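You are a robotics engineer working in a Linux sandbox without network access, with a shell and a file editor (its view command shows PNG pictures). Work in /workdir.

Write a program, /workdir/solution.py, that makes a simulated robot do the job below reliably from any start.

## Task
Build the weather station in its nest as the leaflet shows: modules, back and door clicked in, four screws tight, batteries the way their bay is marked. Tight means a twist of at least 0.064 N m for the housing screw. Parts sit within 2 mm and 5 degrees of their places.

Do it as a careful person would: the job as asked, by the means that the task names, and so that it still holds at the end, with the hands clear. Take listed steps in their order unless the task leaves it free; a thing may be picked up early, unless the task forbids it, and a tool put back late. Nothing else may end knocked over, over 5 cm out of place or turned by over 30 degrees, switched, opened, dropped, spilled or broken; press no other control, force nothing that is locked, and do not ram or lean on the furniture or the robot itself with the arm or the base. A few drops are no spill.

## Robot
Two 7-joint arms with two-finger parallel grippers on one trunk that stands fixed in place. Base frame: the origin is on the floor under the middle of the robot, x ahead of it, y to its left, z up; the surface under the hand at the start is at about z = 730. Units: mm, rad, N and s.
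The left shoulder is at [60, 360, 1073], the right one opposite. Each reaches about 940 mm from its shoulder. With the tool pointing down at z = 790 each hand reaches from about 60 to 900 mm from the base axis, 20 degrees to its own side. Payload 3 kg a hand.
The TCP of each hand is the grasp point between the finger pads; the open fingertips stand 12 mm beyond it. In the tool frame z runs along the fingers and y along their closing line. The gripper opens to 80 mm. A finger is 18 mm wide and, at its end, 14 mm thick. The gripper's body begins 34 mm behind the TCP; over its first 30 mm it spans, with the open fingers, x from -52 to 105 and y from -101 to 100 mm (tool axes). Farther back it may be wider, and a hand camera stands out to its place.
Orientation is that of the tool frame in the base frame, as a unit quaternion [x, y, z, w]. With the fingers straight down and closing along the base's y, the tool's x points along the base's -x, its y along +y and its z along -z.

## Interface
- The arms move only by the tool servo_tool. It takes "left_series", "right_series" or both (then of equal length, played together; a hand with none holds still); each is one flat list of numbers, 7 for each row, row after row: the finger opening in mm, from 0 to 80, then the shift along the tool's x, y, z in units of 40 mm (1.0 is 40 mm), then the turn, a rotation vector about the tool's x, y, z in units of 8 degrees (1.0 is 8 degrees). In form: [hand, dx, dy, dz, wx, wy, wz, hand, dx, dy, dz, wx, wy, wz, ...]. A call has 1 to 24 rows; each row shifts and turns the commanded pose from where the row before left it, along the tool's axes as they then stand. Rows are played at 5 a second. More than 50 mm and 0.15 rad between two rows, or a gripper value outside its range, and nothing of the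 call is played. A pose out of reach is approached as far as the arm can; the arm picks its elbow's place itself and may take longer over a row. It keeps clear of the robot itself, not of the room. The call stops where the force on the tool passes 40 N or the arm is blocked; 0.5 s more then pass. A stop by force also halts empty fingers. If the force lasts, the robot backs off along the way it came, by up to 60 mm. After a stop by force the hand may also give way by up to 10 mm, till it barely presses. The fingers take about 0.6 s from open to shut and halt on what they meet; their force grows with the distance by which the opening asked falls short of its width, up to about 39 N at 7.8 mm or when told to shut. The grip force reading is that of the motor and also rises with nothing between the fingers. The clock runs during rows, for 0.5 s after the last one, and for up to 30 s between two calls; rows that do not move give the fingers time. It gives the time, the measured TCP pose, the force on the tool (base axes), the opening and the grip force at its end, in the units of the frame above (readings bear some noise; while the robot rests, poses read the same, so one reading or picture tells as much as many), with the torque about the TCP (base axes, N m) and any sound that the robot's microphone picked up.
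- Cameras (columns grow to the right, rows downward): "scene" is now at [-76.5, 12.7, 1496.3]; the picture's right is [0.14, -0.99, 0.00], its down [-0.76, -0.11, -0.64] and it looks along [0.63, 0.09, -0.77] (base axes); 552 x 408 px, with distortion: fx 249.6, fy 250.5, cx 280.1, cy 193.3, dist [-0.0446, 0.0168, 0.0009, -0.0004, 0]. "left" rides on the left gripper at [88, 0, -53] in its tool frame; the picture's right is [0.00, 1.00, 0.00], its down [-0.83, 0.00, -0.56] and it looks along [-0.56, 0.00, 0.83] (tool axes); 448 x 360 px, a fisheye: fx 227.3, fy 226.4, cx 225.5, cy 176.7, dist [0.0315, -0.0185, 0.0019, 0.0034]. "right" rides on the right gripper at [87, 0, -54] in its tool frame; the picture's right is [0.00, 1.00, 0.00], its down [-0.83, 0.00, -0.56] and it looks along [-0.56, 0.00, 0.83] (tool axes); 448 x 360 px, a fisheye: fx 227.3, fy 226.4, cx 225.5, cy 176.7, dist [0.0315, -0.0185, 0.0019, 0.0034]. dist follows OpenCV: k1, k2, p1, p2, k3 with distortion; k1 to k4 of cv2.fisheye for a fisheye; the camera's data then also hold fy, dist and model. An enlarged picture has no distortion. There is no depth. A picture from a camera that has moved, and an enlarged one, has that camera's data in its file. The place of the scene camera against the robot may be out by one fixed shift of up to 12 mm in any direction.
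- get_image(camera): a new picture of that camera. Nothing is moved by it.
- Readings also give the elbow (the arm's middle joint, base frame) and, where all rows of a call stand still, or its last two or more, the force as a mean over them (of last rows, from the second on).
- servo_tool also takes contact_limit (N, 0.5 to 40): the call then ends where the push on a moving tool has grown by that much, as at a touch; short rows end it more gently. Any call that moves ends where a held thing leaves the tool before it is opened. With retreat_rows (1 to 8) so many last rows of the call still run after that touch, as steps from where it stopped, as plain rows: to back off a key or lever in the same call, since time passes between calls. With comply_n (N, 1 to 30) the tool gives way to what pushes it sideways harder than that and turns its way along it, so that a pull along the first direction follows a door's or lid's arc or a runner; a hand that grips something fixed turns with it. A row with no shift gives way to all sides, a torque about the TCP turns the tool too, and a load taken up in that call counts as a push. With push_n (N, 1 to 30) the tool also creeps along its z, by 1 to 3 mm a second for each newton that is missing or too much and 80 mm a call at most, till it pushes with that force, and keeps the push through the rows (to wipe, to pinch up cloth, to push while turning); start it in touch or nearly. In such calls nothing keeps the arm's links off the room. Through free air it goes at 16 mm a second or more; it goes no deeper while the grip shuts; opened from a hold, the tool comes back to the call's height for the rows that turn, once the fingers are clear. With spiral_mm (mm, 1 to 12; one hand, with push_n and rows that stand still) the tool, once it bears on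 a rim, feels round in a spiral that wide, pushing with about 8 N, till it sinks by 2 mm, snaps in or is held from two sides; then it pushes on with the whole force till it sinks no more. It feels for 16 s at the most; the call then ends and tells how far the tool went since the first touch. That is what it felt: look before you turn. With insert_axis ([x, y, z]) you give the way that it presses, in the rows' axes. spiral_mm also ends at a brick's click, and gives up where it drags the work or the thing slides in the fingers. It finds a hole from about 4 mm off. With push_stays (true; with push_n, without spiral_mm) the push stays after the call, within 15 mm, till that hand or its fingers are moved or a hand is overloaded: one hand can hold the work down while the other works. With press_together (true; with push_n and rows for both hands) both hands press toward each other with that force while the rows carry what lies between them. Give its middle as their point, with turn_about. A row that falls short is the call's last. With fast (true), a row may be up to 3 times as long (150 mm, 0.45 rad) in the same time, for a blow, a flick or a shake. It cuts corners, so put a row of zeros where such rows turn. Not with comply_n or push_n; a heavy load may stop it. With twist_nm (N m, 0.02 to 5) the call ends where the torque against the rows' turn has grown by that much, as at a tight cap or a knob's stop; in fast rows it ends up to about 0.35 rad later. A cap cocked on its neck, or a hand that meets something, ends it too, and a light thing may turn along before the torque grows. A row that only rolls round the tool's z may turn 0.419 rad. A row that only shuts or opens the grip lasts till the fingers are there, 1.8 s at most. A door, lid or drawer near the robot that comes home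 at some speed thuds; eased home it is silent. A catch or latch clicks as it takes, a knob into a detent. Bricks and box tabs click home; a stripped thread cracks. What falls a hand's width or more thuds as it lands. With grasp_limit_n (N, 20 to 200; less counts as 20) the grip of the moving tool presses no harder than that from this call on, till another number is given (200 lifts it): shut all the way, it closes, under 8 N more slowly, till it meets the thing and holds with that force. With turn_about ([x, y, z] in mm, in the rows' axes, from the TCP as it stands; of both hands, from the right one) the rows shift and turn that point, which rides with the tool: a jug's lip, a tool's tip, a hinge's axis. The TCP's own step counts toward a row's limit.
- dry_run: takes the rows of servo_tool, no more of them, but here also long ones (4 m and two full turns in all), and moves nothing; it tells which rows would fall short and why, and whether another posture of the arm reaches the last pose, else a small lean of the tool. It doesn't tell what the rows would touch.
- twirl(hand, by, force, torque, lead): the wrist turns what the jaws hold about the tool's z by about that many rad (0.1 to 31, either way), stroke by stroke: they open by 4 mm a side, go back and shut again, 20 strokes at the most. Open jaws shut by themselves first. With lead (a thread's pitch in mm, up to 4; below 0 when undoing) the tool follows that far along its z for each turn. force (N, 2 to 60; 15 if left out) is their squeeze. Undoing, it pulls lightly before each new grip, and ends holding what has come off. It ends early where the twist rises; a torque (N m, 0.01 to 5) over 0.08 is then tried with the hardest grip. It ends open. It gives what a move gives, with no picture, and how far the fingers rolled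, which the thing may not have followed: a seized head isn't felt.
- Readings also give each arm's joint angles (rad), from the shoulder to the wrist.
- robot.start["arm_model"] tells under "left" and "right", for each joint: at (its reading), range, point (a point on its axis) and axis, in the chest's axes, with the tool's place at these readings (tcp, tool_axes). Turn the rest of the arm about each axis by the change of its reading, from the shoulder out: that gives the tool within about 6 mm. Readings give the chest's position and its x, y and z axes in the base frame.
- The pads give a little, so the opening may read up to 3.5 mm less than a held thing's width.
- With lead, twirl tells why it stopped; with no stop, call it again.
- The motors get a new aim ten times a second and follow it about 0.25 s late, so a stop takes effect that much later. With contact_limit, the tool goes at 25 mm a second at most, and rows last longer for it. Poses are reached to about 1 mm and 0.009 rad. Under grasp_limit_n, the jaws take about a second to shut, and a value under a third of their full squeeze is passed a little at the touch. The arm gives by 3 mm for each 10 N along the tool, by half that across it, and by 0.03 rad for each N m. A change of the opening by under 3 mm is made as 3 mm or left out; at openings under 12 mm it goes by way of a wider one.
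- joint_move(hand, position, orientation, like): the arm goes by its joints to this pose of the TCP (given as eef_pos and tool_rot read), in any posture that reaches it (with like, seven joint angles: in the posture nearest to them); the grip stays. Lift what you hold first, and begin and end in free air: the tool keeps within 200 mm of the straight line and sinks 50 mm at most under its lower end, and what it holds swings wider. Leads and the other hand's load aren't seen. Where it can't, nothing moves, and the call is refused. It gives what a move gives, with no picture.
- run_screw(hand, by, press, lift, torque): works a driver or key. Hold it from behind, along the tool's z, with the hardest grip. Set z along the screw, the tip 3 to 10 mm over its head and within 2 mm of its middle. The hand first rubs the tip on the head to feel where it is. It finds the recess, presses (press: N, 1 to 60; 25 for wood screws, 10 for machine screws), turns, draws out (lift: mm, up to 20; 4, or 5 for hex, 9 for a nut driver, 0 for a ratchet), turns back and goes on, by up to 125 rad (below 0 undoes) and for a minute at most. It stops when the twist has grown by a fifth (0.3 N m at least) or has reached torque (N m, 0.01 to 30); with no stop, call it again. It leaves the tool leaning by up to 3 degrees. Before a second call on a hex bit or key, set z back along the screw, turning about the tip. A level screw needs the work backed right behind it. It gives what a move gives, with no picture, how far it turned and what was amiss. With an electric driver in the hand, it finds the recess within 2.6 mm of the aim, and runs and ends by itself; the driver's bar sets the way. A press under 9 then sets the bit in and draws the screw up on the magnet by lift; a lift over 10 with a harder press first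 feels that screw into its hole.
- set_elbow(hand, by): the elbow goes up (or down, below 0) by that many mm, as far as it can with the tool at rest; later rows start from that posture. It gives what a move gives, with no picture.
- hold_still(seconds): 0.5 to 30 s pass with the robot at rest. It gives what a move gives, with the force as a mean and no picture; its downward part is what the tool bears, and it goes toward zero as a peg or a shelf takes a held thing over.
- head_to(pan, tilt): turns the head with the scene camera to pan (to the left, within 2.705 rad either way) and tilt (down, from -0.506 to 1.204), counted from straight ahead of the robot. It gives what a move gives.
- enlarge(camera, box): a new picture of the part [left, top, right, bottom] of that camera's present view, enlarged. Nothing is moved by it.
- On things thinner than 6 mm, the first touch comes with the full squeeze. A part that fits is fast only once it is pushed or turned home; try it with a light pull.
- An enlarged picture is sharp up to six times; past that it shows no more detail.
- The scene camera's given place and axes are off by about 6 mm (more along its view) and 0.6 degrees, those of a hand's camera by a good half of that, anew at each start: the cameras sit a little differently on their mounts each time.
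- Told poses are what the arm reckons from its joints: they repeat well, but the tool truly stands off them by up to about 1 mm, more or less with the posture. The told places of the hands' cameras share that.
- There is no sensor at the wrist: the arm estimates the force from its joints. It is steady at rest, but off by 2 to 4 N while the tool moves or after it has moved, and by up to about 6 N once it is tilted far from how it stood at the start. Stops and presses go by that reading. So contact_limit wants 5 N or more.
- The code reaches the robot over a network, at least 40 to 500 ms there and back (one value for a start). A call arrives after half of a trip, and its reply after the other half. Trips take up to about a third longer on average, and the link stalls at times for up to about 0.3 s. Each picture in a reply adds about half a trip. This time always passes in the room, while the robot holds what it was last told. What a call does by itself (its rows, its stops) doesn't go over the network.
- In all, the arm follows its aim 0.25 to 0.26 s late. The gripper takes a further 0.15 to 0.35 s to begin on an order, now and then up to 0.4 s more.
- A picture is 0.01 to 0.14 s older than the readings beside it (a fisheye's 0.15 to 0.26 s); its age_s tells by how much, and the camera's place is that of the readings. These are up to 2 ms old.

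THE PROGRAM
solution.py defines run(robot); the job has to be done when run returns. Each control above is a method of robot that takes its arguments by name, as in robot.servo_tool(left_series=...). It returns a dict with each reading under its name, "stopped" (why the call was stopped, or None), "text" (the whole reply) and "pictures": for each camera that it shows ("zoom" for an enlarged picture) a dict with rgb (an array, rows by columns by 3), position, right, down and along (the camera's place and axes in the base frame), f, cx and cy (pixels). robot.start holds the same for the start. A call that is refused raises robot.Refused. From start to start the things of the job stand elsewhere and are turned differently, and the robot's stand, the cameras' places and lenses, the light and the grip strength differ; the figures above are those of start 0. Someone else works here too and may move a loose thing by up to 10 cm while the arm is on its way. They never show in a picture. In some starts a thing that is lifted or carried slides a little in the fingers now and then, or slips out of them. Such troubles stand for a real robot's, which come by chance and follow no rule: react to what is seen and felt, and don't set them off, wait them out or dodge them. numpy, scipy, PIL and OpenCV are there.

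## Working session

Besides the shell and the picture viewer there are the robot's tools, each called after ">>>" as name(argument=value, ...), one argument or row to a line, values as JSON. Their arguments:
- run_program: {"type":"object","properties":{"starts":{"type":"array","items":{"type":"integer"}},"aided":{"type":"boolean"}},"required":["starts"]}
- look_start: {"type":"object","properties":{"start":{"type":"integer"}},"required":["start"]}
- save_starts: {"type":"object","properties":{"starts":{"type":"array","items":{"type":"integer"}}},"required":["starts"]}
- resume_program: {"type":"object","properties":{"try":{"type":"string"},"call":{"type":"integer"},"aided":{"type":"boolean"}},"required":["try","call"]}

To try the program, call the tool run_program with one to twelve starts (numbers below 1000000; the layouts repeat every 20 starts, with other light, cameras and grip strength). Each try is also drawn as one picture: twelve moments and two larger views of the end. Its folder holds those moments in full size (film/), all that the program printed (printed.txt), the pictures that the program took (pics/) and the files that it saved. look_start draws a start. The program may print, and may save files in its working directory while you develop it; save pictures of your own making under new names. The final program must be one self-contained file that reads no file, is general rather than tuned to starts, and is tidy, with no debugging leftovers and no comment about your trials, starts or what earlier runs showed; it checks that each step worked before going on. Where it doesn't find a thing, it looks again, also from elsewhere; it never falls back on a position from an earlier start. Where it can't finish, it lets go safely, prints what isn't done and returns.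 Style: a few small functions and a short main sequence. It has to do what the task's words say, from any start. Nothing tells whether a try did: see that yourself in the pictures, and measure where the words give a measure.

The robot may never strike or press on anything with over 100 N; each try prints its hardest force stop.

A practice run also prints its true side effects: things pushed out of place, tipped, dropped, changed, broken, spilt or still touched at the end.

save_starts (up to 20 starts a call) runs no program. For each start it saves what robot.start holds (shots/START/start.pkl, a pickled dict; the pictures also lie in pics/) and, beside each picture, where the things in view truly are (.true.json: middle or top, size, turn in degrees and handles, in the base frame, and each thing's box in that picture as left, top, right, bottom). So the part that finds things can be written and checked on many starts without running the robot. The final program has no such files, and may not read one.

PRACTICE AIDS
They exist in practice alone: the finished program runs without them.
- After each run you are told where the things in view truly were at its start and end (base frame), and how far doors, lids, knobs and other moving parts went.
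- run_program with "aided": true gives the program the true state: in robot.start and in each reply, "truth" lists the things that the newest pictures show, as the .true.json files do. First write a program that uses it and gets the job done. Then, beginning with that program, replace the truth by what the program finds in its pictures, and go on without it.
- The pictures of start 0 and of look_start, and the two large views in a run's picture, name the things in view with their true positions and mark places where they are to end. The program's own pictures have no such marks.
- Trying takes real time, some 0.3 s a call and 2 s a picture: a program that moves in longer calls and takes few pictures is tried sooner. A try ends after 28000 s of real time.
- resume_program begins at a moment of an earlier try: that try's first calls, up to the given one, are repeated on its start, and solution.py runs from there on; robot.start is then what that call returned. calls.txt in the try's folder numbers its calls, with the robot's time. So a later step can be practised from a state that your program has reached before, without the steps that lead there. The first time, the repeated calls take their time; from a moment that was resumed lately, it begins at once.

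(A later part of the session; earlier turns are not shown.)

```bash
cd /workdir && cat src/h_job.py src/d_parts.py
```

```text
# ------------------------------------------------- the job

def free_hands(cell):
    """Lifts the hands from the work, and lays down whatever they hold."""
    for arm in cell.arms:
        if arm.load:
            arm.grip(0)
            if not arm.holds() or (cell.placing and cell.clicked):
                let_go(arm)
        arm.rise()
    for arm in cell.arms:
        if arm.load:
            lay_aside(arm)


def persist(cell, step, *arguments):
    """Does a step, and begins it anew when something goes wrong."""
    for _ in range(18):
        try:
            free_hands(cell)
            if any(arm.wound_up for arm in cell.arms):
                cell.park()
            result, cell.wary = step(cell, *arguments), False
            return result
        except Trouble as trouble:
            print(f"Trying again: {trouble}.")
    raise Lost("it went wrong again and again")


def place(cell, seat):
    """Fetches a part and leaves it in its seat."""
    part, goal = seat.part, cell.station @ seat.base.pose @ seat.pose
    way = choose(cell, part, [goal])
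    goal = locate(way.placer, seat, yaw_of(planned_tool(way.placer, way, goal)))
    fetch(way)
    (slant_in if part is battery else insert)(way.placer, goal)
    way.placer.release()
    cell.last_seen[part.name] = Sighting(part.shape, goal, score=part is not screw)


def fasten(cell, seat):
    """Makes the part fast that ought to lie in the seat; tells whether it is."""
    goal = cell.station @ seat.base.pose @ seat.pose
    if seat.part is screw:
        return thread(cell.placing, goal)
    if seat.press is None:
        return settle(cell.placing, seat.part, goal)
    return cell.clicked or click_home(cell.placing.arm, seat, goal)


def mount(cell, seat):
    """Fits a part. Where an attempt before may have left one in the seat, that is tried first."""
    if not cell.placing:
        place(cell, seat)
    fast, cell.placing = fasten(cell, seat), None
    if not fast:
        raise Trouble(f"the {seat.part.name} is not fast in its seat")
    cell.seated.append((seat.part, seat.base.pose @ seat.pose))
    del cell.last_seen[seat.part.name], cell.first_taken[seat.part.name]


def drive(arm, seat, aside, turned):
    """Sets the bit on a screw and turns it; gives why that ended, if it did before all turns were made.

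    The dark bit is first measured beside the station, where the bench is bright."""
    beside = arm.cell.station @ at(-85, seat.pose[1, 3])
    yaw = arm.easy_yaw(beside) + 30 + turned
    hover(arm, beside[:3, 3], yaw)
    if not arm.check_load([(0, 0, 5)]) or norm(arm.load.pose[:2, 3]) > 12 or arm.load.slip[2, 3] > 10:
        raise Trouble("the screwdriver has slid in the fingers")
    over_head = apply(locate(arm, seat, yaw), (0, 0, 16 + 7))
    arm.lower(hand_at(over_head, yaw) @ at(aside) @ at(*-arm.load.pose[:3, 3]), 3)
    return arm.cell.call("run_screw", hand=arm.name, by=15, press=10, lift=4, torque=0.08)["stopped"]


def tighten(arm, seat):
    """Drives a screw till the twist rises; where the bit misses its recess, it is turned and shifted a little."""
    aims = [(0, 0), (0, 25), (-1.5, -20), (1.5, 0), (0, -20)]
    for _ in range(10):
        stopped = drive(arm, seat, *aims[0])
        if "twist has grown" in str(stopped):
            return
        aims = aims[bool(stopped):]
        if not aims:
            break
    raise Trouble("a screw does not come tight")


def tighten_all(cell, loose):
    """Tightens those of the loose screws that one hand reaches."""
    goals = [cell.station @ seat.base.pose @ seat.pose @ at(z=20) for seat in loose]
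    way = choose(cell, driver, goals)
    fetch(way)
    for seat, goal in list(zip(loose, goals)):
        if way.placer.reaches(planned_tool(way.placer, way, goal)):
            tighten(way.placer, seat)
            loose[:] = [other for other in loose if other is not seat]


def return_driver(cell):
    """Sees to it that the screwdriver lies where it lay at first."""
    ends = [(0, 0, 0), (0, 0, 200)]
    for _ in range(3):
        way = choose(cell, driver, [cell.station @ at(z=50)])
        if norm(apply(way.pose, ends) - apply(cell.first_taken[driver.name].pose, ends), axis=1).max() < 25:
            return
        take(way)
        put_back(way.arm)
    raise Trouble("the screwdriver is not in its place")


def battery_seats(cell):
    """Reads the bay's marks: the plus end of each cell goes where its picture is copper."""
    bay = cell.station @ IN_BACK.pose @ at(0, BAY_Y, 7)
    arm = min(cell.arms, key=lambda arm: arm.stretch(bay @ DOWN))
    hover(arm, bay[:3, 3], -90 * arm.side, 40, at(x=-75))
    view = arm.look(bay[:3, 3], 40)
    seats = []
    for x in BAY_X:
        ends = [apply(bay, [(x + dx, end * y, 0) for dx in range(-4, 5) for y in range(8, 20)]) for end in (-1, 1)]
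        copper = [np.nanmean(view.sample(view.project(end)[None])[..., 2]) for end in ends]
        if not abs(copper[0] - copper[1]) > 0.1:
            raise Trouble("the marks in the bay can't be read")
        pose = at(x, BAY_Y, 14.5) @ turn(z=180 * np.argmax(copper)) @ turn(x=90)
        seats.append(Seat(battery, IN_BACK, pose, hand_at((x - 2 * np.sign(x), BAY_Y, 21.5), 0)))
    return seats


def centre_station(cell):
    """Slides the station back to the middle of its nest, which leaves it some play."""
    arm, holes = cell.arms[0], [(*hole, 0) for hole in HOLES]
    held = min((IN_BACK.pose @ grip.tips @ at(z=-TIP) for grip in back.grips), key=lambda T: arm.twist(cell.nest @ T))
    arm.grip(80)
    for tolerance in (1.3, 1.5, 1.7, 1.9):
        locate(arm, Seat(back, IN_BACK, at()), yaw_of(cell.nest @ held))
        if norm((apply(cell.station, holes) - apply(cell.nest, holes))[:, :2], axis=1).max() < tolerance:
            return
        arm.travel(arm.over(cell.station @ held))
        if arm.lower(cell.station @ held, 28) < 2:
            arm.grip(0)
            arm.move(at(z=(cell.station - cell.nest)[2, 3]) @ cell.nest @ held)
            arm.grip(80)
    raise Trouble("the station is not in the middle of its nest")


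def find_station(cell):
    persist(cell, get_bearings)


def fit_housing(cell):
    for seat in HOUSING_SEATS:
        persist(cell, mount, seat)


def fit_screws(cell):
    persist(cell, find, driver)
    for seat in SCREW_SEATS:
        persist(cell, mount, seat)
    loose = list(SCREW_SEATS)
    while loose:
        persist(cell, tighten_all, loose)
    try:
        persist(cell, return_driver)
    except Lost as reason:
        print(f"The screwdriver is not put back, because {reason}.")


def fit_batteries(cell):
    for seat in persist(cell, battery_seats) + [DOOR_SEAT]:
        persist(cell, mount, seat)


def finish(cell):
    persist(cell, centre_station)


def run(robot):
    cell = Cell(robot)
    stages = [("finding the station", find_station), ("the inner parts and the back", fit_housing),
              ("the screws", fit_screws), ("the batteries and the door", fit_batteries), ("centring it", finish)]
    try:
        while stages:
            stages[0][1](cell)
            stages.pop(0)
        print("The weather station is built.")
    except (Trouble, Lost, robot.Refused) as reason:
        print(f"Stopped, because {reason}. Not done: {'; '.join(name for name, _ in stages)}.")
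    try:
        free_hands(cell)
        cell.park()
    except (Trouble, robot.Refused) as reason:
        print(f"The hands are not parked, because {reason}.")
# ------------------------------------------------- how each part is handled

@dataclass
class Grip:
    """Where the fingertips go on a part, to "fit" it, to "pass" it to the other hand, or only to "shift" it.

    width is the opening that is read in the hold; slack, how much higher the fingers may be held up."""
    role: str
    tips: np.ndarray
    width: float
    opening: float
    slack: float = 2.0


def fitting(point, yaw, width, frame=np.eye(4)):
    """A grip from above, with the hand either way round."""
    return [Grip("fit", frame @ hand_at(point, yaw + flip), width, min(width + 11, 80)) for flip in (0, 180)]


def tipped(along, tilt):
    """The level frame at this point of the z axis of a part that lies tipped about its x."""
    return at(z=along) @ turn(x=-tilt)


def passing(tilt, along, depth, width, yaws=(-90,)):
    """A grip from above on a tipped part, which leaves room for the grip that fits it."""
    return [Grip("pass", tipped(along, tilt) @ hand_at((0, 0, -depth), yaw), width, width + 11, 1.5) for yaw in yaws]


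def resting(shape, *tilts):
    """The shape's poses over the origin of a level top, tipped about its x by these angles."""
    outlines = [apply(turn(x=tilt), corners_of(shape))[:, 1:] for tilt in tilts]
    return [(shape, at(0, -(yz.min(0) + yz.max(0))[0] / 2, -yz[:, 1].min()) @ turn(x=tilt))
            for yz, tilt in zip(outlines, tilts)]


@dataclass
class Part:
    """stop: how far over its seat the part is let go; slack: how much higher it may be held up and yet be in.

    spin: the smallest turn about its z that leaves it the same.
    rests: the ways it may be laid out, each with what is then seen; tumbles: further ways after a fall."""
    name: str
    shape: list
    grips: list
    stop: float
    slack: float
    spin: int = 360
    rests: list = None
    tumbles: tuple = ()


glass = Part("display glass", GLASS, fitting((0, -4.7, 0.5), 90, 42.2), 10, 1.7)
backlight = Part("backlight", BACKLIGHT, fitting((0, -4.7, 0.5), 90, 42.2), 7, 1.7)
speaker = Part("speaker", SPEAKER,
               fitting((0, 0, 9.2), 0, 13) + passing(119, -5, 7, 25) + passing(180, 4, 0, 25),
               0, 2.1, spin=30, tumbles=(119, 180))
board = Part("main board", BOARD, fitting((0, 26, 3), 90, 17.2), 0, 2)
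keys = Part("key block", KEYS,
            fitting((0, 0, 6), 90, 38.7) + passing(90, -5, 4, 38.7) + passing(180, 8, 0, 11, (0,)),
            0, 1.7, spin=180, tumbles=(90, 180))
radio = Part("radio module", RADIO,
             fitting((0, 0, 5), 90, 29) + passing(90, -5.8, 6, 29) + passing(-90, -5.8, 6, 29, (90,))
             + passing(180, 6, 0, 17, (0, 180)),
             1, 1.4, tumbles=(90, -90, 180))
pressure = Part("pressure module", PRESSURE,
                fitting((0, 0, 5.4), 90, 13.2) + passing(90, -5.5, 5, 13.2) + passing(180, 3, 0, 13.2, (0,)),
                1, 1.4, spin=90, rests=resting(PRESSURE, 0, 90), tumbles=(180,))
back = Part("back", BACK, fitting((0, 10, 10), 90, 71), 1.5, 0.9)
screw = Part("screw", SCREW,
             fitting((0, 0, 11.8), 90, 6) + passing(80, -2, 1.2, 2) + passing(180, 7, 0, 2, (0,)),
             4, 3.5, spin=30, rests=[(RACKED, at(z=4))] + resting(SCREW, 80), tumbles=(0, 180))
battery = Part("battery", BATTERY, fitting((0, 0, -1.8), 90, 12.8, tipped(0, 90)),
               15.3, 1.5, rests=resting(BATTERY, 90))
door = Part("battery door", DOOR, fitting((0, 0, 2.6), 90, 2), 1.3, 1.5, spin=180)
driver = Part("screwdriver", DRIVER, fitting((0, 0, 162.5), 90, 33.2) + passing(86.5, 126, 12, 28),
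              0, 0, spin=90, rests=resting(DRIVER, 86.5))


@dataclass
class Base:
    """What a part is fitted to, and its pose in the station."""
    shape: list
    pose: np.ndarray


@dataclass
class Seat:
    """A part's pose on its base, and where the fingertips are when they have clicked it home."""
    part: Part
    base: Base
    pose: np.ndarray
    press: np.ndarray = None


IN_FRONT, ON_BOARD, IN_BACK = Base(FRONT, at()), Base(BOARD, at(0, -3.15, 12.2)), Base(BACK, at(z=11))
HOUSING_SEATS = [
    Seat(glass, IN_FRONT, at(0, 15, 3.5)),
    Seat(backlight, IN_FRONT, at(0, 15, 6.5)),
    Seat(speaker, IN_FRONT, at(0, -96, 4)),
    Seat(board, IN_FRONT, ON_BOARD.pose),
    Seat(keys, ON_BOARD, at(0, 1, 1.6)),
    Seat(radio, ON_BOARD, at(0, -28, 1.6), hand_at((0, -28, 13.6), 90)),
    Seat(pressure, ON_BOARD, at(0, -55.9, 1.6), hand_at((0, -55.9, 13.6), 90)),
    Seat(back, IN_FRONT, IN_BACK.pose, hand_at((0, 20, 35), 90))]
SCREW_SEATS = [Seat(screw, IN_BACK, at(*hole, 12)) for hole in HOLES]
DOOR_SEAT = Seat(door, IN_BACK, at(0, 66.6, 21.7), hand_at((0, 66.6, 27.7), 0))
BAY_X, BAY_Y = (-9.1, 9.1), 66.5
```

```bash
cd /workdir && cat dev/shim.py; cat dev/lg.sh; ls; ls runs 2>/dev/null | tail -30
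```

```text
# ================= development shim (not part of the final program) =================
import time as _time, pickle as _pickle, traceback as _tb
np.set_printoptions(precision=1, suppress=True, linewidth=200)
_S = dict(n=0, t=0.0, truth=[], log=None, cell=None, k=0, due={}, rng=None)
_NAMES = {id(v): k for k, v in globals().items() if k in
          'FRONT NEST GLASS BACKLIGHT SPEAKER BOARD PRESSURE RADIO KEYS BACK SCREW BATTERY DOOR DRIVER RACKED'.split()}
_TRUE = dict(FRONT='front housing', NEST='front housing', GLASS='display glass', BACKLIGHT='backlight panel', SPEAKER='speaker', BOARD='main board', PRESSURE='pressure module',
             RADIO='radio module', KEYS='key block', BACK='back housing', SCREW='housing screw', BATTERY='copper battery', DOOR='battery door', DRIVER='screwdriver', RACKED='housing screw', SCREW_HEAD='housing screw')
def _log(*a):
    if _S['log'] is None: _S['log'] = open('log.txt', 'w')
    _S['log'].write('#%d %.0fs ' % (_S['n'], _S['t']) + ' '.join(str(x) for x in a) + '\n'); _S['log'].flush()
def _ps(T):
    l, y = lean_and_yaw(T); return '%s lean%s yaw%.1f' % (T[:3, 3], l[:2], y)
def _ts(T):
    l, y = lean_and_yaw(T @ DOWN); return '%s lean%s yaw%.0f' % (T[:3, 3], l[:2], y)
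def _drop(s, k):
    h = 'left' if 'left_series' in k else 'right'; arm = _S['cell'].arms[h == 'right']
    if h not in _S['due']: return
    if not arm.load: del _S['due'][h]; return
    rows = np.reshape(k[h + '_series'], (-1, 7)).copy(); r = max(_S['due'][h], 0)
    if r >= len(rows) - 3 or len(k) > 1 or arm.jaws > 0 or arm.other.load or abs(rows[:, 1:]).sum() < .5:
        _S['due'][h] -= max(len(rows) - 3, 0); return
    del _S['due'][h]
    rows = rows[:r + 4]; rows[r:, 0] = min(arm.width + 7, 80)
    s.r.servo_tool(**{h + '_series': [float(v) for v in rows.ravel()]}); _S['n'] += 1
    rep = s.r.servo_tool(**{h + '_series': [0.] * 7})
    _log('INJECTED DROP', arm.load.part.name, rep[h + '_eef_pos'])
    return dict(rep, stopped='injected drop')
def _schedule(r, arm, part, grip, pose):
    _S['rng'] = _S['rng'] or np.random.default_rng(int(abs(arm.camera.mount[0, 3]) * 1e4))
    g = _S['rng']
    if g.random() < DROP: _S['due'][arm.name] = int(g.uniform(0, 20) if g.random() < .6 else g.uniform(20, 60))
class _Robot:
    def __init__(s, r): s.r, s.Refused, s.start = r, r.Refused, r.start
    def __getattr__(s, name):
        def f(**k):
            _S['n'] += 1
            if _S['t'] > CAP: raise SystemError('dev cap')
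            rep = _drop(s, k) if name == 'servo_tool' and _S['due'] else None
            rep = rep or getattr(s.r, name)(**k)
            _S['t'] = rep.get('time', _S['t'])
            if rep.get('truth') and rep.get('pictures'): _S['truth'] = rep['truth']
            extra = [l for l in rep['text'].split('\n') if not l.startswith(('left_', 'right_', 'time', 'chest', 'head'))]
            if name not in ('enlarge', 'get_image') and (name != 'servo_tool' or 'push_n' in k or 'twist_nm' in k or any('joints allow' not in l and 'stops so far' not in l for l in extra)):
                h = k.get('hand') or ('left' if 'left_series' in k else 'right')
                _log('   ', name, h, k.get('push_n', ''), rep.get(h + '_eef_pos'), 'F', rep.get(h + '_contact_force'), 'T', rep.get(h + '_wrist_torque'), ' | '.join(l for l in extra if 'joints allow' not in l)[:300])
            return rep
        return f
def _rgb(view):
    L, a, b = np.moveaxis(np.nan_to_num(view.image, nan=-1), -1, 0); rg = L + b / 3
    return np.clip((np.exp(np.dstack([rg - b, rg - a / 2, rg + a / 2])) - .1) * 255, 0, 255).astype(np.uint8)
def _overlay(views, shape, pose, tag):
    ims = []
    for view in views:
        im = (255 * (_rgb(view) / 255.) ** .7).astype(np.uint8)
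        for u in view.project(apply(pose, outline_points(view,shape,pose,4*view.grain_at(apply(pose,corners_of(shape))))[0])): cv2.circle(im, tuple(np.int32(u * 16)), 8, (0, 0, 255), -1, cv2.LINE_AA, 4)
        for u in find_edges(view, shape, pose, .8).found: cv2.circle(im, tuple(np.int32(u * 16)), 6, (0, 255, 0), -1, cv2.LINE_AA, 4)
        ims.append(cv2.resize(im, (int(im.shape[1] * 448 / im.shape[0]), 448)))
    cv2.imwrite('f%04d_%s.jpg' % (_S['n'], tag), np.hstack(ims), [cv2.IMWRITE_JPEG_QUALITY, 85])
def _truth(name, point):
    c = [t for t in _S['truth'] if _TRUE[name] in t['name'] and 'rest' not in t['name']]
    if not c: return ''
    t = min(c, key=lambda t: norm(np.array(t['centre']) - point))
    return 'TRUE d=%s yaw%s tilt%s' % (point - t['centre'], t['yaw'], t['tilt'])
def _wrap(name, post, owner=None):
    old = getattr(owner, name) if owner else globals()[name]
    def new(*a, **k):
        r = old(*a, **k)
        try: post(r, *a, **k)
        except Exception: _log('shim error', _tb.format_exc()[-300:])
        return r
    if owner: setattr(owner, name, new)
    else: globals()[name] = new
import sys as _sys
def _keep(who, name, views, guess, r, more=None):
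    with open('keep.pkl', 'ab') as f: _pickle.dump(dict(n=_S['n'], k=_S['k'], who=who, name=name, views=[dict(v.info, camera=v.camera) for v in views], guess=guess, result=r, more=more, truth=_S['truth']), f)
def _looked(v, cam, points, margin): v.info = dict(n=_S['n'], cam=cam.name, tool=cam.shift @ cam.carrier(), corr=cam.correction, shift=cam.shift, mount=cam.mount, w=_S['cell'].reply.get(cam.name + '_opening'))
_wrap('look', _looked, Camera)
_wrap('call', lambda r, cell, *a, **k: _S.update(cell=cell), Cell)
def _fit(r, views, shape, guess, freedom, *a, **k):
    who = _sys._getframe(2).f_code.co_name; name = _NAMES[id(shape)]
    if who == 'sightings': return
    if who == 'best_fit': _log('      try q%.2f' % r[1], _ps(r[0])); return
    if who == 'identify': return
    who = who.replace('settle', 'check_seated')
    if isinstance(guess, list): guess = guess[0]
    m = middle_of(shape, r[0]); d = m - middle_of(shape, guess)
    if who == 'check_load':
        _log('  fit', who, name, 'q%.2f' % r[1], 'moved', d, rotvec(r[0] @ inv(guess)))
    else: _log('  fit', who, name, 'q%.2f' % r[1], 'moved', d, rotvec(r[0] @ inv(guess)), _ps(r[0]), _truth(name, m))
    _overlay(views, shape, r[0], who + '_' + name)
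    _keep(who, name, views, guess, r, freedom)
_wrap('fit', _fit)
_wrap('best_fit', _fit)
def _ident(r, views, guess, eye):
    name = _NAMES[id(r.shape)]; _keep('identify', name, views, guess.pose, (r.pose, r.score), eye)
    _log('  identify', views[0].info['cam'], name, 's%.2f q%.2f' % (guess.score, r.score), _ps(r.pose), _truth(name, r.middle)); _overlay(views, r.shape, r.pose, 'identify_' + name)
_wrap('identify', _ident)
def _matches(r, cell, view, part, spot, reach, fallen):
    r = likeliest(r, 4); _keep('matches', _NAMES[id(part.shape)], [view], spot, [(m.score, m.pose) for m in r])
    s = ' '.join('%.2f%s' % (m.score, m.middle[:2].round()) for m in r)
    if _sys._getframe(2).f_code.co_name == 'look_round': _log('  hand matches', s)
    elif r and r[0].score > .15: _log('     head matches', s)
_wrap('sightings', _matches)
def _cal(r, nest, st):
    _log('calibrate', r[0][:3, 3], rotvec(r[0]).round(2).tolist(), _ps(r[1]), _truth('NEST', apply(r[1], (0, 0, 16))))
_wrap('feel_level', lambda r, *a: _log('level', r))
_wrap('calibrate', _cal)
_wrap('lower', lambda r, arm, goal, start, up=UP: _log('  lower', arm.name, 'left %.1f' % r, 'err', (arm.pose - goal)[:3, 3], rotvec(arm.pose @ inv(goal)), _ts(arm.pose), 'F', arm.cell.reply[arm.name + '_contact_force']), Arm)
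_wrap('travel', lambda r, arm, goal: abs(arm.cell.reply[arm.name + '_joint angles'][2]) > 1.5 and _log('  POSTURE', arm.name, _ts(arm.pose), arm.cell.reply[arm.name + '_joint angles'], arm.cell.reply[arm.name + '_elbow']), Arm)
_wrap('close_on', lambda r, arm, part, grip, pose: _log('  gripped', arm.name, part.name, grip.role, 'w', arm.width, 'slip', arm.load.slip[:3, 3], rotvec(arm.load.slip)), Arm)
_wrap('close_on', _schedule, Arm)
_wrap('check_load', lambda r, arm, *d: _log('    slip', arm.load.slip[:3, 3], rotvec(arm.load.slip), 'w', arm.width, _truth(_NAMES[id(arm.load.part.shape)], middle_of(arm.load.part.shape, arm.pose @ arm.load.pose))), Arm)
_wrap('roll', lambda r, arm, a, s: a > 0 and abs(arm.reading('wrist_torque')[2]) > .45 and _log('      roll', round(a), 'yaw %.0f' % yaw_of(arm.pose), 'w', arm.width, arm.reading('wrist_torque'), arm.reading('joint angles')), Arm)
def _drove(r, arm, seat, aside, turned):
    tip = inv(arm.cell.station @ seat.base.pose @ seat.pose @ at(z=16)) @ arm.pose @ arm.load.pose
    yaw = arm.easy_yaw(arm.cell.station @ at(-85, seat.pose[1, 3])) + 30 + turned
    T = [t for t in _S['truth'] if 'housing screw' in t['name'] and 'rest' not in t['name']]
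    g = (arm.cell.station @ seat.base.pose @ seat.pose)[:3, 3]
    _log('  DROVE', seat.pose[:2, 3], 'aside', aside, turned, 'tip in tool axes', tip[:3, 3] @ hand_at((0, 0, 0), yaw)[:3, :3], r, 'true', min(T, key=lambda t: norm(t['centre'] - g))['centre'] if T else '')
_wrap('drive', _drove)
_wrap('centre_station', lambda r, cell: _log('CENTRED', (cell.station - cell.nest)[:3, 3]))
_wrap('fasten', lambda r, cell, seat: r or _log('NOT FAST'))
_effort = effort
def effort(way, views, goals):
    way.cost = _effort(way, views, goals); way.views = views; return way.cost
_wrap('drag', lambda r, cell, m, s: _log('  DRAGGED', m, s))
_take, _mount, _Cell, _run, _persist = take, mount, Cell, run, persist
def take(way):
    _log(' TAKE', way.part.name, way.grip.role, way.arm.name, 'pitch', way.pitch, 'placer', way.placer and way.placer.name, 'twist %.0f stretch %.0f open %.0f' % (way.arm.twist(way.tool), way.arm.stretch(way.tool), way.grip.opening), 'cost %.1f crowd %.2f' % (way.cost, crowding(way, way.views)))
    return _take(way)
def mount(cell, seat):
    k = _S['k']
    if k < SKIP:
        cell.seated.append((seat.part, seat.base.pose @ seat.pose)); _S['k'] += 1; return
    if k >= STOP: raise Lost('dev stop')
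    _log('MOUNT', k, seat.part.name, 'state', repr([T.round(6).tolist() for T in [cell.station] + [T for c in (cell.head, cell.arms[0].camera, cell.arms[1].camera) for T in (c.shift, c.correction, c.mount)]]))
    _mount(cell, seat); _S['k'] += 1
_print = print
def print(*a):
    _log('PRINT', *a); _print('#%d k%d' % (_S['n'], _S['k']), *a)
if STATE:
    def get_bearings(cell):
        cell.station, *R = map(np.array, STATE); cell.nest = cell.station
        for k, c in enumerate((cell.head, cell.arms[0].camera, cell.arms[1].camera)): c.shift, c.correction, c.mount = R[3 * k:3 * k + 3]
def run(robot):
    t = _time.time()
    try: _run(_Robot(robot))
    except SystemError: print('dev cap')
    except Exception: print(_tb.format_exc()[-900:])
    print('real %.0f s, cpu %.0f s, sim %.0f s' % (_time.time() - t, _time.process_time(), _S['t']))
#!/bin/bash
# lg.sh RUN FROM TO : log lines between two call numbers
grep -v "try q\|head matches" /workdir/runs/$1/log.txt | sed 's/ state .*//' | awk -v a=${2:-0} -v b=${3:-99999} '{n=substr($1,2)+0; if(n>=a&&n<=b)print}' | cut -c1-${4:-200}
build.py
dev
pics
runs
shots
solution.py
src
src_bak1
src_bak2
src_bak3
src_bak4
src_bak5
src_bak6
src_bak7
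start0
truth.txt
065_start517
065_start518
065_start519
065_start521
065_start524
065_start526
065_start530
066_start518
067_start513
068_start513
068_start517
068_start521
068_start526
068_start530
069_start513
069_start517
069_start521
069_start526
070_start600
070_start601
070_start603
070_start604
070_start605
070_start606
070_start607
070_start609
070_start610
070_start613
070_start617
070_start618
```

```bash
cd /workdir && cat src/a_poses.py src/b_shapes.py; sed -n 1,330p src/c_vision.py
```

```text
import contextlib
import copy
import itertools
from dataclasses import dataclass

import cv2
import numpy as np
from scipy.ndimage import gaussian_filter1d
from scipy.spatial.transform import Rotation

inv, norm = np.linalg.inv, np.linalg.norm


class Trouble(Exception):
    """A step did not work out, and may be tried again."""


class Lost(Exception):
    """The job can't go on."""


# ------------------------------------------------- poses: 4x4, in mm and degrees

def at(x=0.0, y=0.0, z=0.0):
    T = np.eye(4)
    T[:3, 3] = x, y, z
    return T


def turn(x=0.0, y=0.0, z=0.0):
    """A rotation, given by its rotation vector."""
    T = np.eye(4)
    T[:3, :3] = Rotation.from_rotvec([x, y, z], degrees=True).as_matrix()
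    return T


def nudge(six):
    return at(*six[:3]) @ turn(*six[3:])


def rotvec(T):
    return Rotation.from_matrix(T[:3, :3]).as_rotvec(degrees=True)


def apply(T, points):
    return np.asarray(points, float) @ T[:3, :3].T + T[:3, 3]


def wrap(angle, middle=0.0):
    return (angle - middle + 180) % 360 - 180 + middle


def lean_and_yaw(T):
    """Splits a rotation into a yaw and a following lean about a level axis."""
    axis = np.cross([0, 0, 1], T[:3, 2])
    lean = axis / (norm(axis) + 1e-9) * np.degrees(np.arctan2(norm(axis), T[2, 2]))
    rest = turn(*-lean) @ T
    return lean, np.degrees(np.arctan2(rest[1, 0], rest[0, 0]))


def yaw_of(tool):
    return lean_and_yaw(tool @ DOWN)[1]


def hand_at(point, yaw):
    """The tool pointing down; at yaw 0 it closes along y, its camera toward the robot."""
    return at(*point) @ turn(z=yaw) @ DOWN


DOWN = turn(y=180)
UP = np.array([0.0, 0.0, 1.0])


# ------------------------------------------------- what things look like
# A shape is a list of convex solids of one colour each. Its frame is the station's (y along
# it toward the battery bay, z up), with the origin in the middle of its underside.

COLOURS = dict(black=(44, 44, 46), grey=(90, 88, 89), white=(213, 215, 216), steel=(144, 146, 147),
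               brass=(172, 170, 149), copper=(184, 134, 85), orange=(137, 79, 46), red=(166, 80, 79),
               pink=(230, 173, 189), yellow=(230, 186, 92), green=(48, 100, 63), blue=(54, 77, 144),
               zinc=(112, 118, 130), nickel=(125, 123, 120), cream=(216, 212, 200), mat=(125, 162, 195),
               wood=(218, 190, 152), mirror=(np.nan,) * 3)
SPREADS = dict(black=(0.3, 0.25), white=(0.2, 0.08), nickel=(0.22, 0.1), cream=(0.16, 0.08), mat=(0.4, 0.065),
               wood=(0.4, 0.065))
BENCH = "mat", "wood", "cream"


@dataclass
class Solid:
    colour: str
    corners: np.ndarray


def prism(colour, outline, *levels):
    return Solid(colour, np.array([(x, y, z) for z in levels for x, y in outline], float))


def lathe(colour, *rings, squareness=2.0):
    """A round solid, or a squarish one, through rings of (radius, z)."""
    section = np.array(disc(1)) / norm(disc(1), squareness, axis=1, keepdims=True)
    return Solid(colour, np.array([(x, y, z) for radius, z in rings for x, y in radius * section]))


def tin(outline, bottom, top):
    """A metal body: its sides mirror what is near, so only its top has a known look."""
    return [prism("mirror", outline, bottom, top), prism("steel", outline, top)]


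def rect(width, length, x=0.0, y=0.0):
    return [(x + i * width / 2, y + j * length / 2) for i in (-1, 1) for j in (-1, 1)]


def disc(radius, x=0.0, y=0.0):
    return [(x + radius * np.cos(a), y + radius * np.sin(a)) for a in np.arange(24) * np.pi / 12]


def mirrored(half):
    return [(side * x, y) for x, y in half for side in (-1, 1)]


def socket(colour, width, length, y):
    """The four walls on the board round a module of this size."""
    walls = [rect(width + 4, 1.5, 0, y + side * (length / 2 + 1.25)) for side in (-1, 1)]
    walls += [rect(1.5, length + 4, side * (width / 2 + 1.25), y) for side in (-1, 1)]
    return [prism(colour, wall, 1.6, 5.3) for wall in walls]


def corners_of(shape):
    return np.vstack([solid.corners for solid in shape])


HOLES = [(-28, -96), (28, -96), (-18, 106), (18, 106)]
CASE = mirrored([(6, -117.4), (17, -116.1), (29, -113.4), (40.5, -109.3), (42.3, -106.3), (29.3, 112.2),
                 (28.2, 116.2), (23, 117.5)])
PANEL = mirrored([(24.9, -76.8), (17.4, 76.8)])

FRONT = ([prism("grey", CASE, 3, 13.7)] + [prism("grey", disc(3.8, *hole), 14, 31.9) for hole in HOLES]
         + [prism("yellow", disc(2.85, *hole), 31.9) for hole in HOLES])
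NEST = [prism("white", rect(111, 259), -2.6, 0)] + FRONT
FLOOR = [prism("black", rect(130, 1600, -273), -15)]
GLASS = [prism("mirror", PANEL, 0, 3), prism("black", PANEL, 3), prism("pink", rect(42.2, 5.2, 0, -71.6), 3),
         prism("white", rect(14.1, 30.1, 0, -35), 3)]
BACKLIGHT = [prism("white", PANEL, 0, 3), prism("yellow", rect(43.8, 6.1, 0, -74.2), 3)]
SPEAKER = [prism("brass", disc(13), 0, 2.8), *tin(disc(7.4), 2.8, 13), prism("black", disc(4.9), 13)]
BOARD = [prism("green", rect(55, 146), 0, 1.6), prism("black", rect(12, 12, 0, 55), 1.6, 2.4),
         *socket("white", 14, 14, -56), *socket("white", 30, 18, -28.1), *socket("black", 40, 12, 1),
         *tin(rect(18, 18, 0, 26), 1.6, 11.5)]
PRESSURE = [prism("black", rect(13.8, 13.8), 0, 7.8), prism("red", rect(13.8, 13.8), 7.8, 9.3),
            *tin(disc(3), 9.3, 11.5)]
RADIO = [prism("black", rect(29.8, 17.8), 0, 6.2), prism("blue", rect(29.8, 17.8), 6.2, 7.7),
         *tin(rect(11, 10, -6.5), 7.7, 10.8), prism("mirror", rect(6, 17, 9), 7.7, 14)]
KEYS = [prism("orange", rect(39.4, 11.8), 0, 12.6)] + [prism("orange", rect(6, 6, 9.75 * k - 14.6), 12.6, 20.5)
                                                       for k in range(4)]
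BACK = [prism("grey", CASE, 0, 22.2), prism("white", rect(34.1, 50.2, 0, -51.9), 24),
        prism("black", rect(39, 59.8, 0, 67), 24)] + [prism("black", disc(2.3, *hole), 24) for hole in HOLES]
SCREW = [lathe("zinc", (1.15, 0), (1.9, 0.9), (1.9, 11.8)), lathe("zinc", (3.5, 11.8), (3.5, 15), (2.8, 16))]
RACKED = [prism("nickel", disc(1.9), 7, 11.8), Solid("nickel", SCREW[1].corners)]
BATTERY = [prism("black", disc(7.1), -24.6, 7.7), prism("copper", disc(7.1), 7.7, 23.1),
           prism("mirror", disc(7.1), -24.6), prism("mirror", disc(7.1), 23.1), prism("mirror", disc(2.7), 23.1, 25.3)]
DOOR = [prism("grey", rect(37.8, 58.9), 0, 2), prism("grey", rect(2.5, 24), 2, 6)]
DRIVER = [lathe("black", (0.6, 0), (2.6, 4), (2.6, 14)), prism("steel", disc(2.75), 14, 103),
          lathe("yellow", (11, 103), (12.4, 106), (12.6, 112), (12.3, 126), squareness=2.6),
          lathe("grey", (12.3, 126), (15.5, 145), (15.9, 155), (15.9, 187), squareness=2.6),
          lathe("yellow", (15.9, 187), (15.7, 196), (12.2, 201), (7, 203), squareness=2.6)]


def fingers(opening):
    """What the hand itself hides from its camera, in the tool frame."""
    pads = [rect(19, 16, 0, side * (opening / 2 + 7.5)) for side in (-1, 1)]
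    arms = [rect(24, 36, 0, side * (opening / 2 + 23)) for side in (-1, 1)]
    return ([prism("black", pad, -8, 12.5) for pad in pads] + [prism("steel", arm, -34, -6) for arm in arms]
            + [prism("steel", rect(40, 200), -40, -33)])
# ------------------------------------------------- seeing

def tones(rgb):
    """Log brightness and two colour contrasts, which a change of light alters little."""
    r, g, b = np.moveaxis(np.log(np.asarray(rgb, np.float32) / 255 + 0.1), -1, 0)
    return np.stack([(r + g + b) / 3, r - g, (r + g) / 2 - b], -1)


def likeness(image, colour):
    """From 0 to 1. A colour spreads in brightness and in tint; nothing is darker than black or brighter than white."""
    tone = tones(COLOURS[colour])
    light, tint = SPREADS.get(colour, (0.35, 0.08 + 0.2 * norm(tone[1:])))
    off = np.clip(image, np.float32([-1.3, -9, -9]), np.float32([-0.06, 9, 9])) - tone
    return np.exp(-0.5 * ((off / np.float32([light, tint, tint])) ** 2).sum(-1))


def bareness(image, *colours):
    return np.max([likeness(image, colour) for colour in colours], axis=0)


def balance(rgb):
    """The gains that make the mat, the bluest large thing in a picture, look as it should."""
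    mat = rgb[tones(rgb)[..., 2] <= np.percentile(tones(rgb)[..., 2], 3)]
    for _ in range(2):
        mat = rgb[likeness(tones(rgb * (COLOURS["mat"] / np.median(mat, axis=0))), "mat") > 0.5]
    return COLOURS["mat"] / np.median(mat, axis=0)


def balanced(rgb, gain):
    """A colour channel that was driven to its limit is taken to be as bright as any."""
    return np.where(rgb > 245, (rgb * gain).max(-1, keepdims=True), rgb * gain)


def patch(middle, half, grain):
    """A level, square grid of points."""
    offsets = np.arange(-int(half / grain), int(half / grain) + 1) * grain
    return np.dstack(np.broadcast_arrays(offsets, -offsets[:, None], 0)) + middle


class View:
    """A pinhole picture with the pose of its camera; what can't be seen in it is NaN."""

    def __init__(self, image, camera, f, centre):
        self.image, self.camera, self.f, self.centre = image, camera, f, np.array(centre)

    def project(self, points, camera=None):
        seen = apply(inv(self.camera if camera is None else camera), points)
        return seen[..., :2] / np.maximum(seen[..., 2:], 5) * self.f + self.centre

    def grain_at(self, points):
        """Millimetres a pixel at that one of the points which is most in view."""
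        middlemost = norm(self.project(points) - np.array(self.image.shape[1::-1]) / 2, axis=1).argmin()
        return max(apply(inv(self.camera), points[middlemost])[2], 50) / self.f

    def sample(self, pixels):
        return cv2.remap(self.image, pixels.astype(np.float32), None, cv2.INTER_LINEAR, borderValue=(np.nan,) * 3)

    def draw(self, shape, pose):
        """Gives for each pixel the index of the solid in it (or -1), and the solids' outlines from far to near."""
        level = apply(inv(pose), self.camera[:3, 3])[2]
        away = [max(solid.corners[:, 2].min() - level, level - solid.corners[:, 2].max()) for solid in shape]
        index, outlines = np.full(self.image.shape[:2], -1, np.int16), {}
        for k in np.argsort(np.negative(away), kind="stable"):
            pixels = self.project(apply(pose, shape[k].corners)).astype(np.float32)
            hull = cv2.convexHull(pixels, returnPoints=False)[:, 0]
            cv2.fillConvexPoly(index, np.rint(pixels[hull] * 16).astype(np.int32), int(k), shift=4)
            outlines[k] = shape[k].corners[hull]
        return index, outlines

    def hide(self, shape, pose):
        hidden = (self.draw(shape, pose)[0] >= 0).astype(np.uint8)
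        self.image[cv2.dilate(hidden, np.ones((5, 5))) > 0] = np.nan

    def from_above(self, middle, half, grain):
        """The view redrawn true to scale (grain in mm a pixel) for the level square round middle."""
        grid, n = patch(middle, half, grain), int(half / grain)
        dx, dy, height = self.camera[:3, 3] - middle
        camera = at(*self.camera[:3, 3]) @ turn(x=180)
        return View(self.sample(self.project(grid)), camera, height / grain, (n + dx / grain, n - dy / grain))


def extent(shape):
    """The middle of a shape and its radius about it."""
    corners = corners_of(shape)
    middle = (corners.min(0) + corners.max(0)) / 2
    return middle, norm(corners - middle, axis=1).max()


def is_long(shape):
    return extent(shape)[1] > 45


def is_tiny(shape):
    return extent(shape)[1] < 10


def resemblance(like, index, shape):
    """For each place in the likeness maps: how well all colours of the drawn shape stand out there, and
    its silhouette from the bare bench."""
    around = cv2.dilate((index >= 0).astype(np.uint8), np.ones((7, 7))) > 0

    def contrast(image, mask):
        stencil = mask / mask.sum() - (around & ~mask) / (around & ~mask).sum()
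        return np.maximum(cv2.matchTemplate(image, np.float32(stencil), cv2.TM_CCORR), 0)

    colours = np.array([solid.colour for solid in shape] + [""])[index]
    masks = {colour: colours == colour for colour in set(like) - {"mirror"} if (colours == colour).sum() > 24}
    weights = {colour: mask.sum() ** 0.3 for colour, mask in masks.items()}
    mean = sum(weights[c] * np.log(contrast(like[c], masks[c]) + 0.04) for c in masks) / sum(weights.values())
    return np.cbrt(np.exp(2 * mean) * (contrast(like["thing"], index >= 0) + 0.15))


def peaks(scores, poses, grain):
    """Gives (score, pose) of the best places in score maps, one map for each of the poses."""
    best, half = scores.max(0), len(scores[0]) // 2
    rows, columns = np.nonzero((best == cv2.dilate(best, np.ones((31, 31)))) & (best > 0.17))
    return [(best[r, c], at((c - half) * grain, (half - r) * grain) @ poses[scores[:, r, c].argmax()])
            for r, c in zip(rows, columns)]


def search(view, shape, poses, reach):
    """Slides the shape level by up to reach from each of the poses, and tells where its colours match."""
    middle, radius = extent(shape)
    spot, grain = apply(poses[0], middle), max(radius / 22, 0.55)
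    small, large = view.from_above(spot, 26 * grain, grain), view.from_above(spot, reach + 26 * grain, grain)
    like = {solid.colour: np.nan_to_num(likeness(large.image, solid.colour)) for solid in shape}
    like["thing"] = np.nan_to_num(1 - bareness(large.image, *BENCH[:2 if "white" in like else 3]))
    return peaks(np.array([resemblance(like, small.draw(shape, pose)[0], shape) for pose in poses]), poses, grain)


def creases(image, faint):
    """The direction of the edge in each pixel, as a vector of twice its angle; a faint edge gives a short one."""
    gx, gy = (cv2.Sobel(np.nan_to_num(np.float32(image)), cv2.CV_32F, *order) for order in ((1, 0), (0, 1)))
    return np.dstack([gx * gx - gy * gy, 2 * gx * gy]) / (gx * gx + gy * gy + faint ** 2)[..., None]


def trace(view, shape, poses, reach, grain=0.8):
    """Like search, but by the run of the edges alone: for a thing that lies on its own colour."""
    middle, radius = extent(shape)
    small, large = (view.from_above(apply(poses[0], middle), radius + more, grain) for more in (3, reach + 3))
    seen = cv2.GaussianBlur(creases(large.image[..., 0], 0.07), (0, 0), 1)
    drawn = [creases(cv2.GaussianBlur(np.float32(small.draw(shape, pose)[0]), (0, 0), 0.7), 1) for pose in poses]
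    scores = [cv2.matchTemplate(seen, stencil, cv2.TM_CCORR) / norm(stencil, axis=2).sum() for stencil in drawn]
    return peaks(np.array(scores), poses, grain)


def aloneness(view, shape, pose):
    """From 0 to 1: how bare the bench is in a band just outside the shape.

    A tiny one must instead stand out from a band that is even, whatever it lies on, and not be white print."""
    outside = view.draw(shape, pose)[0] < 0
    gap = cv2.distanceTransform(np.uint8(outside), cv2.DIST_L2, 3) * view.grain_at(apply(pose, corners_of(shape)))
    band = view.image[(abs(gap - 2.5) < 1) & np.isfinite(view.image[..., 0])]
    if not len(band) or outside.all():
        return 0.0
    if not is_tiny(shape):
        return np.sqrt(np.mean(bareness(band, *BENCH) > 0.3))
    ground, inside = np.median(band, axis=0), view.image[~outside]
    even = np.mean(norm((band - ground) / (0.25, 0.06, 0.06), axis=1) < 1)
    distinct = np.mean(norm((inside - ground) / (0.15, 0.06, 0.06), axis=1) > 1)
    printed = np.mean((inside[:, 0] > ground[0] + 0.1) & (bareness(inside, "white", "cream") > 0.3))
    return even * min(distinct, 1.6 - 2 * printed)


def outline_points(view, shape, pose, spacing):
    """Points on the visible outlines, with their outward normals and the tones expected on either side."""
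    index, outlines = view.draw(shape, pose)
    points, tangents, owners = [], [], []
    for k, corners in outlines.items():
        if shape[k].colour != "mirror":
            loop = np.vstack([corners, corners[:1]])
            steps = np.diff(loop, axis=0)
            way = np.r_[0, np.cumsum(norm(steps, axis=1))]
            marks = np.arange(spacing / 2, way[-1], spacing)
            points.append(np.stack([np.interp(marks, way, axis) for axis in loop.T], 1))
            tangents.append(steps[np.searchsorted(way, marks) - 1])
            owners += [k] * len(marks)
    points, owners = np.vstack(points), np.array(owners, int)
    pixels = view.project(apply(pose, points))
    along = view.project(apply(pose, points + np.vstack(tangents) / 1000)) - pixels
    normals = along[:, ::-1] * [1, -1] / (norm(along, axis=1, keepdims=True) + 1e-9)
    inside, outside = (index[tuple(np.clip(np.rint(pixels + s * normals), 0, np.array(index.shape[::-1]) - 1)
                                   .astype(int).T[::-1])] for s in (-1.5, 2))
    order = np.r_[np.argsort(list(outlines)), -1]
    tone = np.vstack([tones([COLOURS[solid.colour] for solid in shape]), [np.nan] * 3])
    keep = (inside == owners) & (order[outside] < order[owners]) & (tone[outside] != tone[owners]).any(1)
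    return points[keep], normals[keep], tone[owners][keep], tone[outside][keep]


@dataclass
class Edges:
    """Points of a shape, and the lines in a picture on which they were found."""
    view: View
    points: np.ndarray
    normals: np.ndarray
    found: np.ndarray
    grain: float
    sought: int

    def misfit(self, pose, camera=None):
        return ((self.view.project(apply(pose, self.points), camera) - self.found) * self.normals).sum(1) * self.grain

    def hits(self, pose):
        return (abs(self.misfit(pose)) < 0.25 + self.grain / 2).sum()


def find_edges(view, shape, pose, reach):
    """Looks up to reach mm to either side of the shape's outlines for the step in tone that belongs there."""
    grain = view.grain_at(apply(pose, corners_of(shape)))
    points, normals, inside, outside = outline_points(view, shape, pose, 4 * grain)
    if not len(points):
        return Edges(view, points, normals, normals, grain, 0)
    span = int(reach / grain) + 4
    across, pixels = np.arange(-span, span + 1), view.project(apply(pose, points))
    lines = pixels[:, None] + across[:, None] * normals[:, None]
    profiles = sum(view.sample(lines + s * normals[:, None, ::-1] * [1, -1]) for s in (-1.3, 0, 1.3)) / 3
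    seen = np.isfinite(profiles[:, span - 3:span + 4]).all((1, 2))
    contrast = np.where(np.isnan(outside), profiles[:, -3:].mean(1), outside) - inside
    contrast /= norm(contrast, axis=1, keepdims=True) + 1e-6
    slope = np.nan_to_num((gaussian_filter1d(profiles, 1, axis=1, order=1, truncate=2.5) * contrast[:, None]).sum(2))
    left, mid, right = slope[:, :-2], slope[:, 1:-1], slope[:, 2:]
    foreign = np.nan_to_num(norm(np.roll(profiles, 3, axis=1) - inside[:, None], axis=2), nan=1)
    trust = np.exp(-(across / span) ** 2) / (1 + (2 * foreign) ** 2)
    merit = (mid > left) * (mid >= right) * (mid > 0.02) * np.sqrt(abs(mid)) * trust[:, 1:-1]
    rows = np.nonzero(seen & (merit.max(1) > 0))[0]
    peak = rows, merit[rows].argmax(1)
    offset = across[1:-1][peak[1]] + (right - left)[peak] / (4 * mid - 2 * left - 2 * right)[peak]
    return Edges(view, points[rows], normals[rows], pixels[rows] + offset[:, None] * normals[rows], grain, seen.sum())


def solve(misfits, start, freedom, reach):
    """Least squares in which stray misfits count little, and each picture as much as twelve good to 0.15 mm."""
    for _ in range(4):
        now = misfits(start)
        weights = np.hstack([np.sqrt(12 / max(len(m), 50) / (1 + (4 * m / reach) ** 2)) / 0.15 for m in now])
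        slopes = [(np.hstack(misfits(start + step)) - np.hstack(now)) / 0.001 for step in np.eye(len(start)) * 0.001]
        start = start - np.linalg.lstsq(np.vstack([(slopes * weights).T, np.diag(1 / freedom)]),
                                        np.r_[np.hstack(now) * weights, start / freedom], rcond=None)[0]
    return start


def fit(views, shape, guess, freedom, reaches=(4, 3, 2, 1.2, 0.8, 0.8)):
    """The pose whose outlines suit the views best, and the share of them that is really seen there.

    freedom tells how far the guess may be out in base x, y, z and about them."""
    pivot = at(*apply(guess, extent(shape)[0]))
    six = np.zeros(6)

    def posed(six):
        return pivot @ nudge(six) @ inv(pivot) @ guess

    for reach in reaches:
        edges = [find_edges(view, shape, posed(six), reach) for view in views]
        six = solve(lambda six: [e.misfit(posed(six)) for e in edges], six, freedom, reach)
    return posed(six), sum(e.hits(posed(six)) for e in edges) / max(sum(e.sought for e in edges), 20)


def agreement(views, shape, pose):
    """From 0 to 1: whether the views show the shape's colours where they belong, and each with its outline."""
    drawn = [(view.image, view.draw(shape, pose)[0]) for view in views]
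    like = np.hstack([likeness(image[index == k], solid.colour)
                      for image, index in drawn for k, solid in enumerate(shape)])
    counts = []
    for colour in {solid.colour for solid in shape} - {"mirror"}:
        singled = [solid if solid.colour == colour else Solid("mirror", solid.corners) for solid in shape]
        edges = [find_edges(view, singled, pose, 0.8) for view in views]
        counts.append(np.sum([(e.hits(pose), e.sought) for e in edges], axis=0) + (0.5, 1))
    hits, sought = np.transpose(counts)
    outlined = np.exp(np.average(np.log(hits / sought), weights=np.sqrt(sought)))
    return outlined * min((like > 0.1).sum() / (0.7 * np.isfinite(like).sum() + 1), 1)


def best_fit(views, shape, guesses, freedom, enough=0.65):
    """The fit from the first guess that turns out well enough; a later one must be clearly better to count."""
    best = guesses[0], 0.0
    for guess in guesses:
        if best[1] < enough and (new := fit(views, shape, guess, freedom))[1] > best[1] + 0.08:
            best = new
    return best


def best_match(view, shape, poses, reach):
    if not (matches := search(view, shape, poses, reach)):
        raise Trouble("it is not to be seen")
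    return max(matches, key=lambda match: match[0])[1]


def share_of(views, points, *colours):
    """The share of these points that some view shows in one of the colours, or that none shows at all."""
    shown = np.vstack([view.sample(view.project(points)[None]) for view in views])
    return 1 - np.mean(np.fmax.reduce(bareness(shown, *colours)) < 0.3)


def find_inserts(view, station):
    """The station's brass inserts, each taken to be the middle of the yellow within 17 mm of where it should be."""
    points, found = [], []
    for hole in HOLES:
        pixels = view.project(apply(station, patch((*hole, 32), 17, 0.5)))
        yellow = view.sample(pixels)[..., 2] > 0.4
        if yellow.sum() > 15:
            points += [(*hole, 32)] * 2
            found += [np.median(pixels[yellow], axis=0)] * 2
    normals = np.tile(np.eye(2), (len(points) // 2, 1))
    return Edges(view, np.reshape(points, (-1, 3)), normals, np.reshape(found, (-1, 2)), 150 / view.f, 0)


def calibrate(views, station):
    """The correction to a hand camera's told pose, and the station's pose, from views all round the station."""
    told = [view.camera for view in views]
    freedom = np.array([5, 5, 5, 0.4, 0.4, 0.4, 20, 20, 0.01, 0.1, 0.1, 5])
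    twelve = np.zeros(12)

    def misfits(twelve):
        return [e.misfit(station @ nudge(twelve[6:]), camera @ nudge(twelve[:6])) for e, camera in zip(edges, told)]

    for count, reach in [(4, 40), (8, 20), (12, 10), (12, 5), (12, 1.5), (12, 1.2), (12, 0.8)]:
        pose = station @ nudge(twelve[6:])
        for view, camera in zip(views, told):
            view.camera = camera @ nudge(twelve[:6])
        edges = [find_inserts(view, pose) if reach > 2 else find_edges(view, FRONT, pose, reach)
                 for view in views[:count]]
        twelve = solve(misfits, twelve, freedom, reach)
    return nudge(twelve[:6]), station @ nudge(twelve[6:])
```

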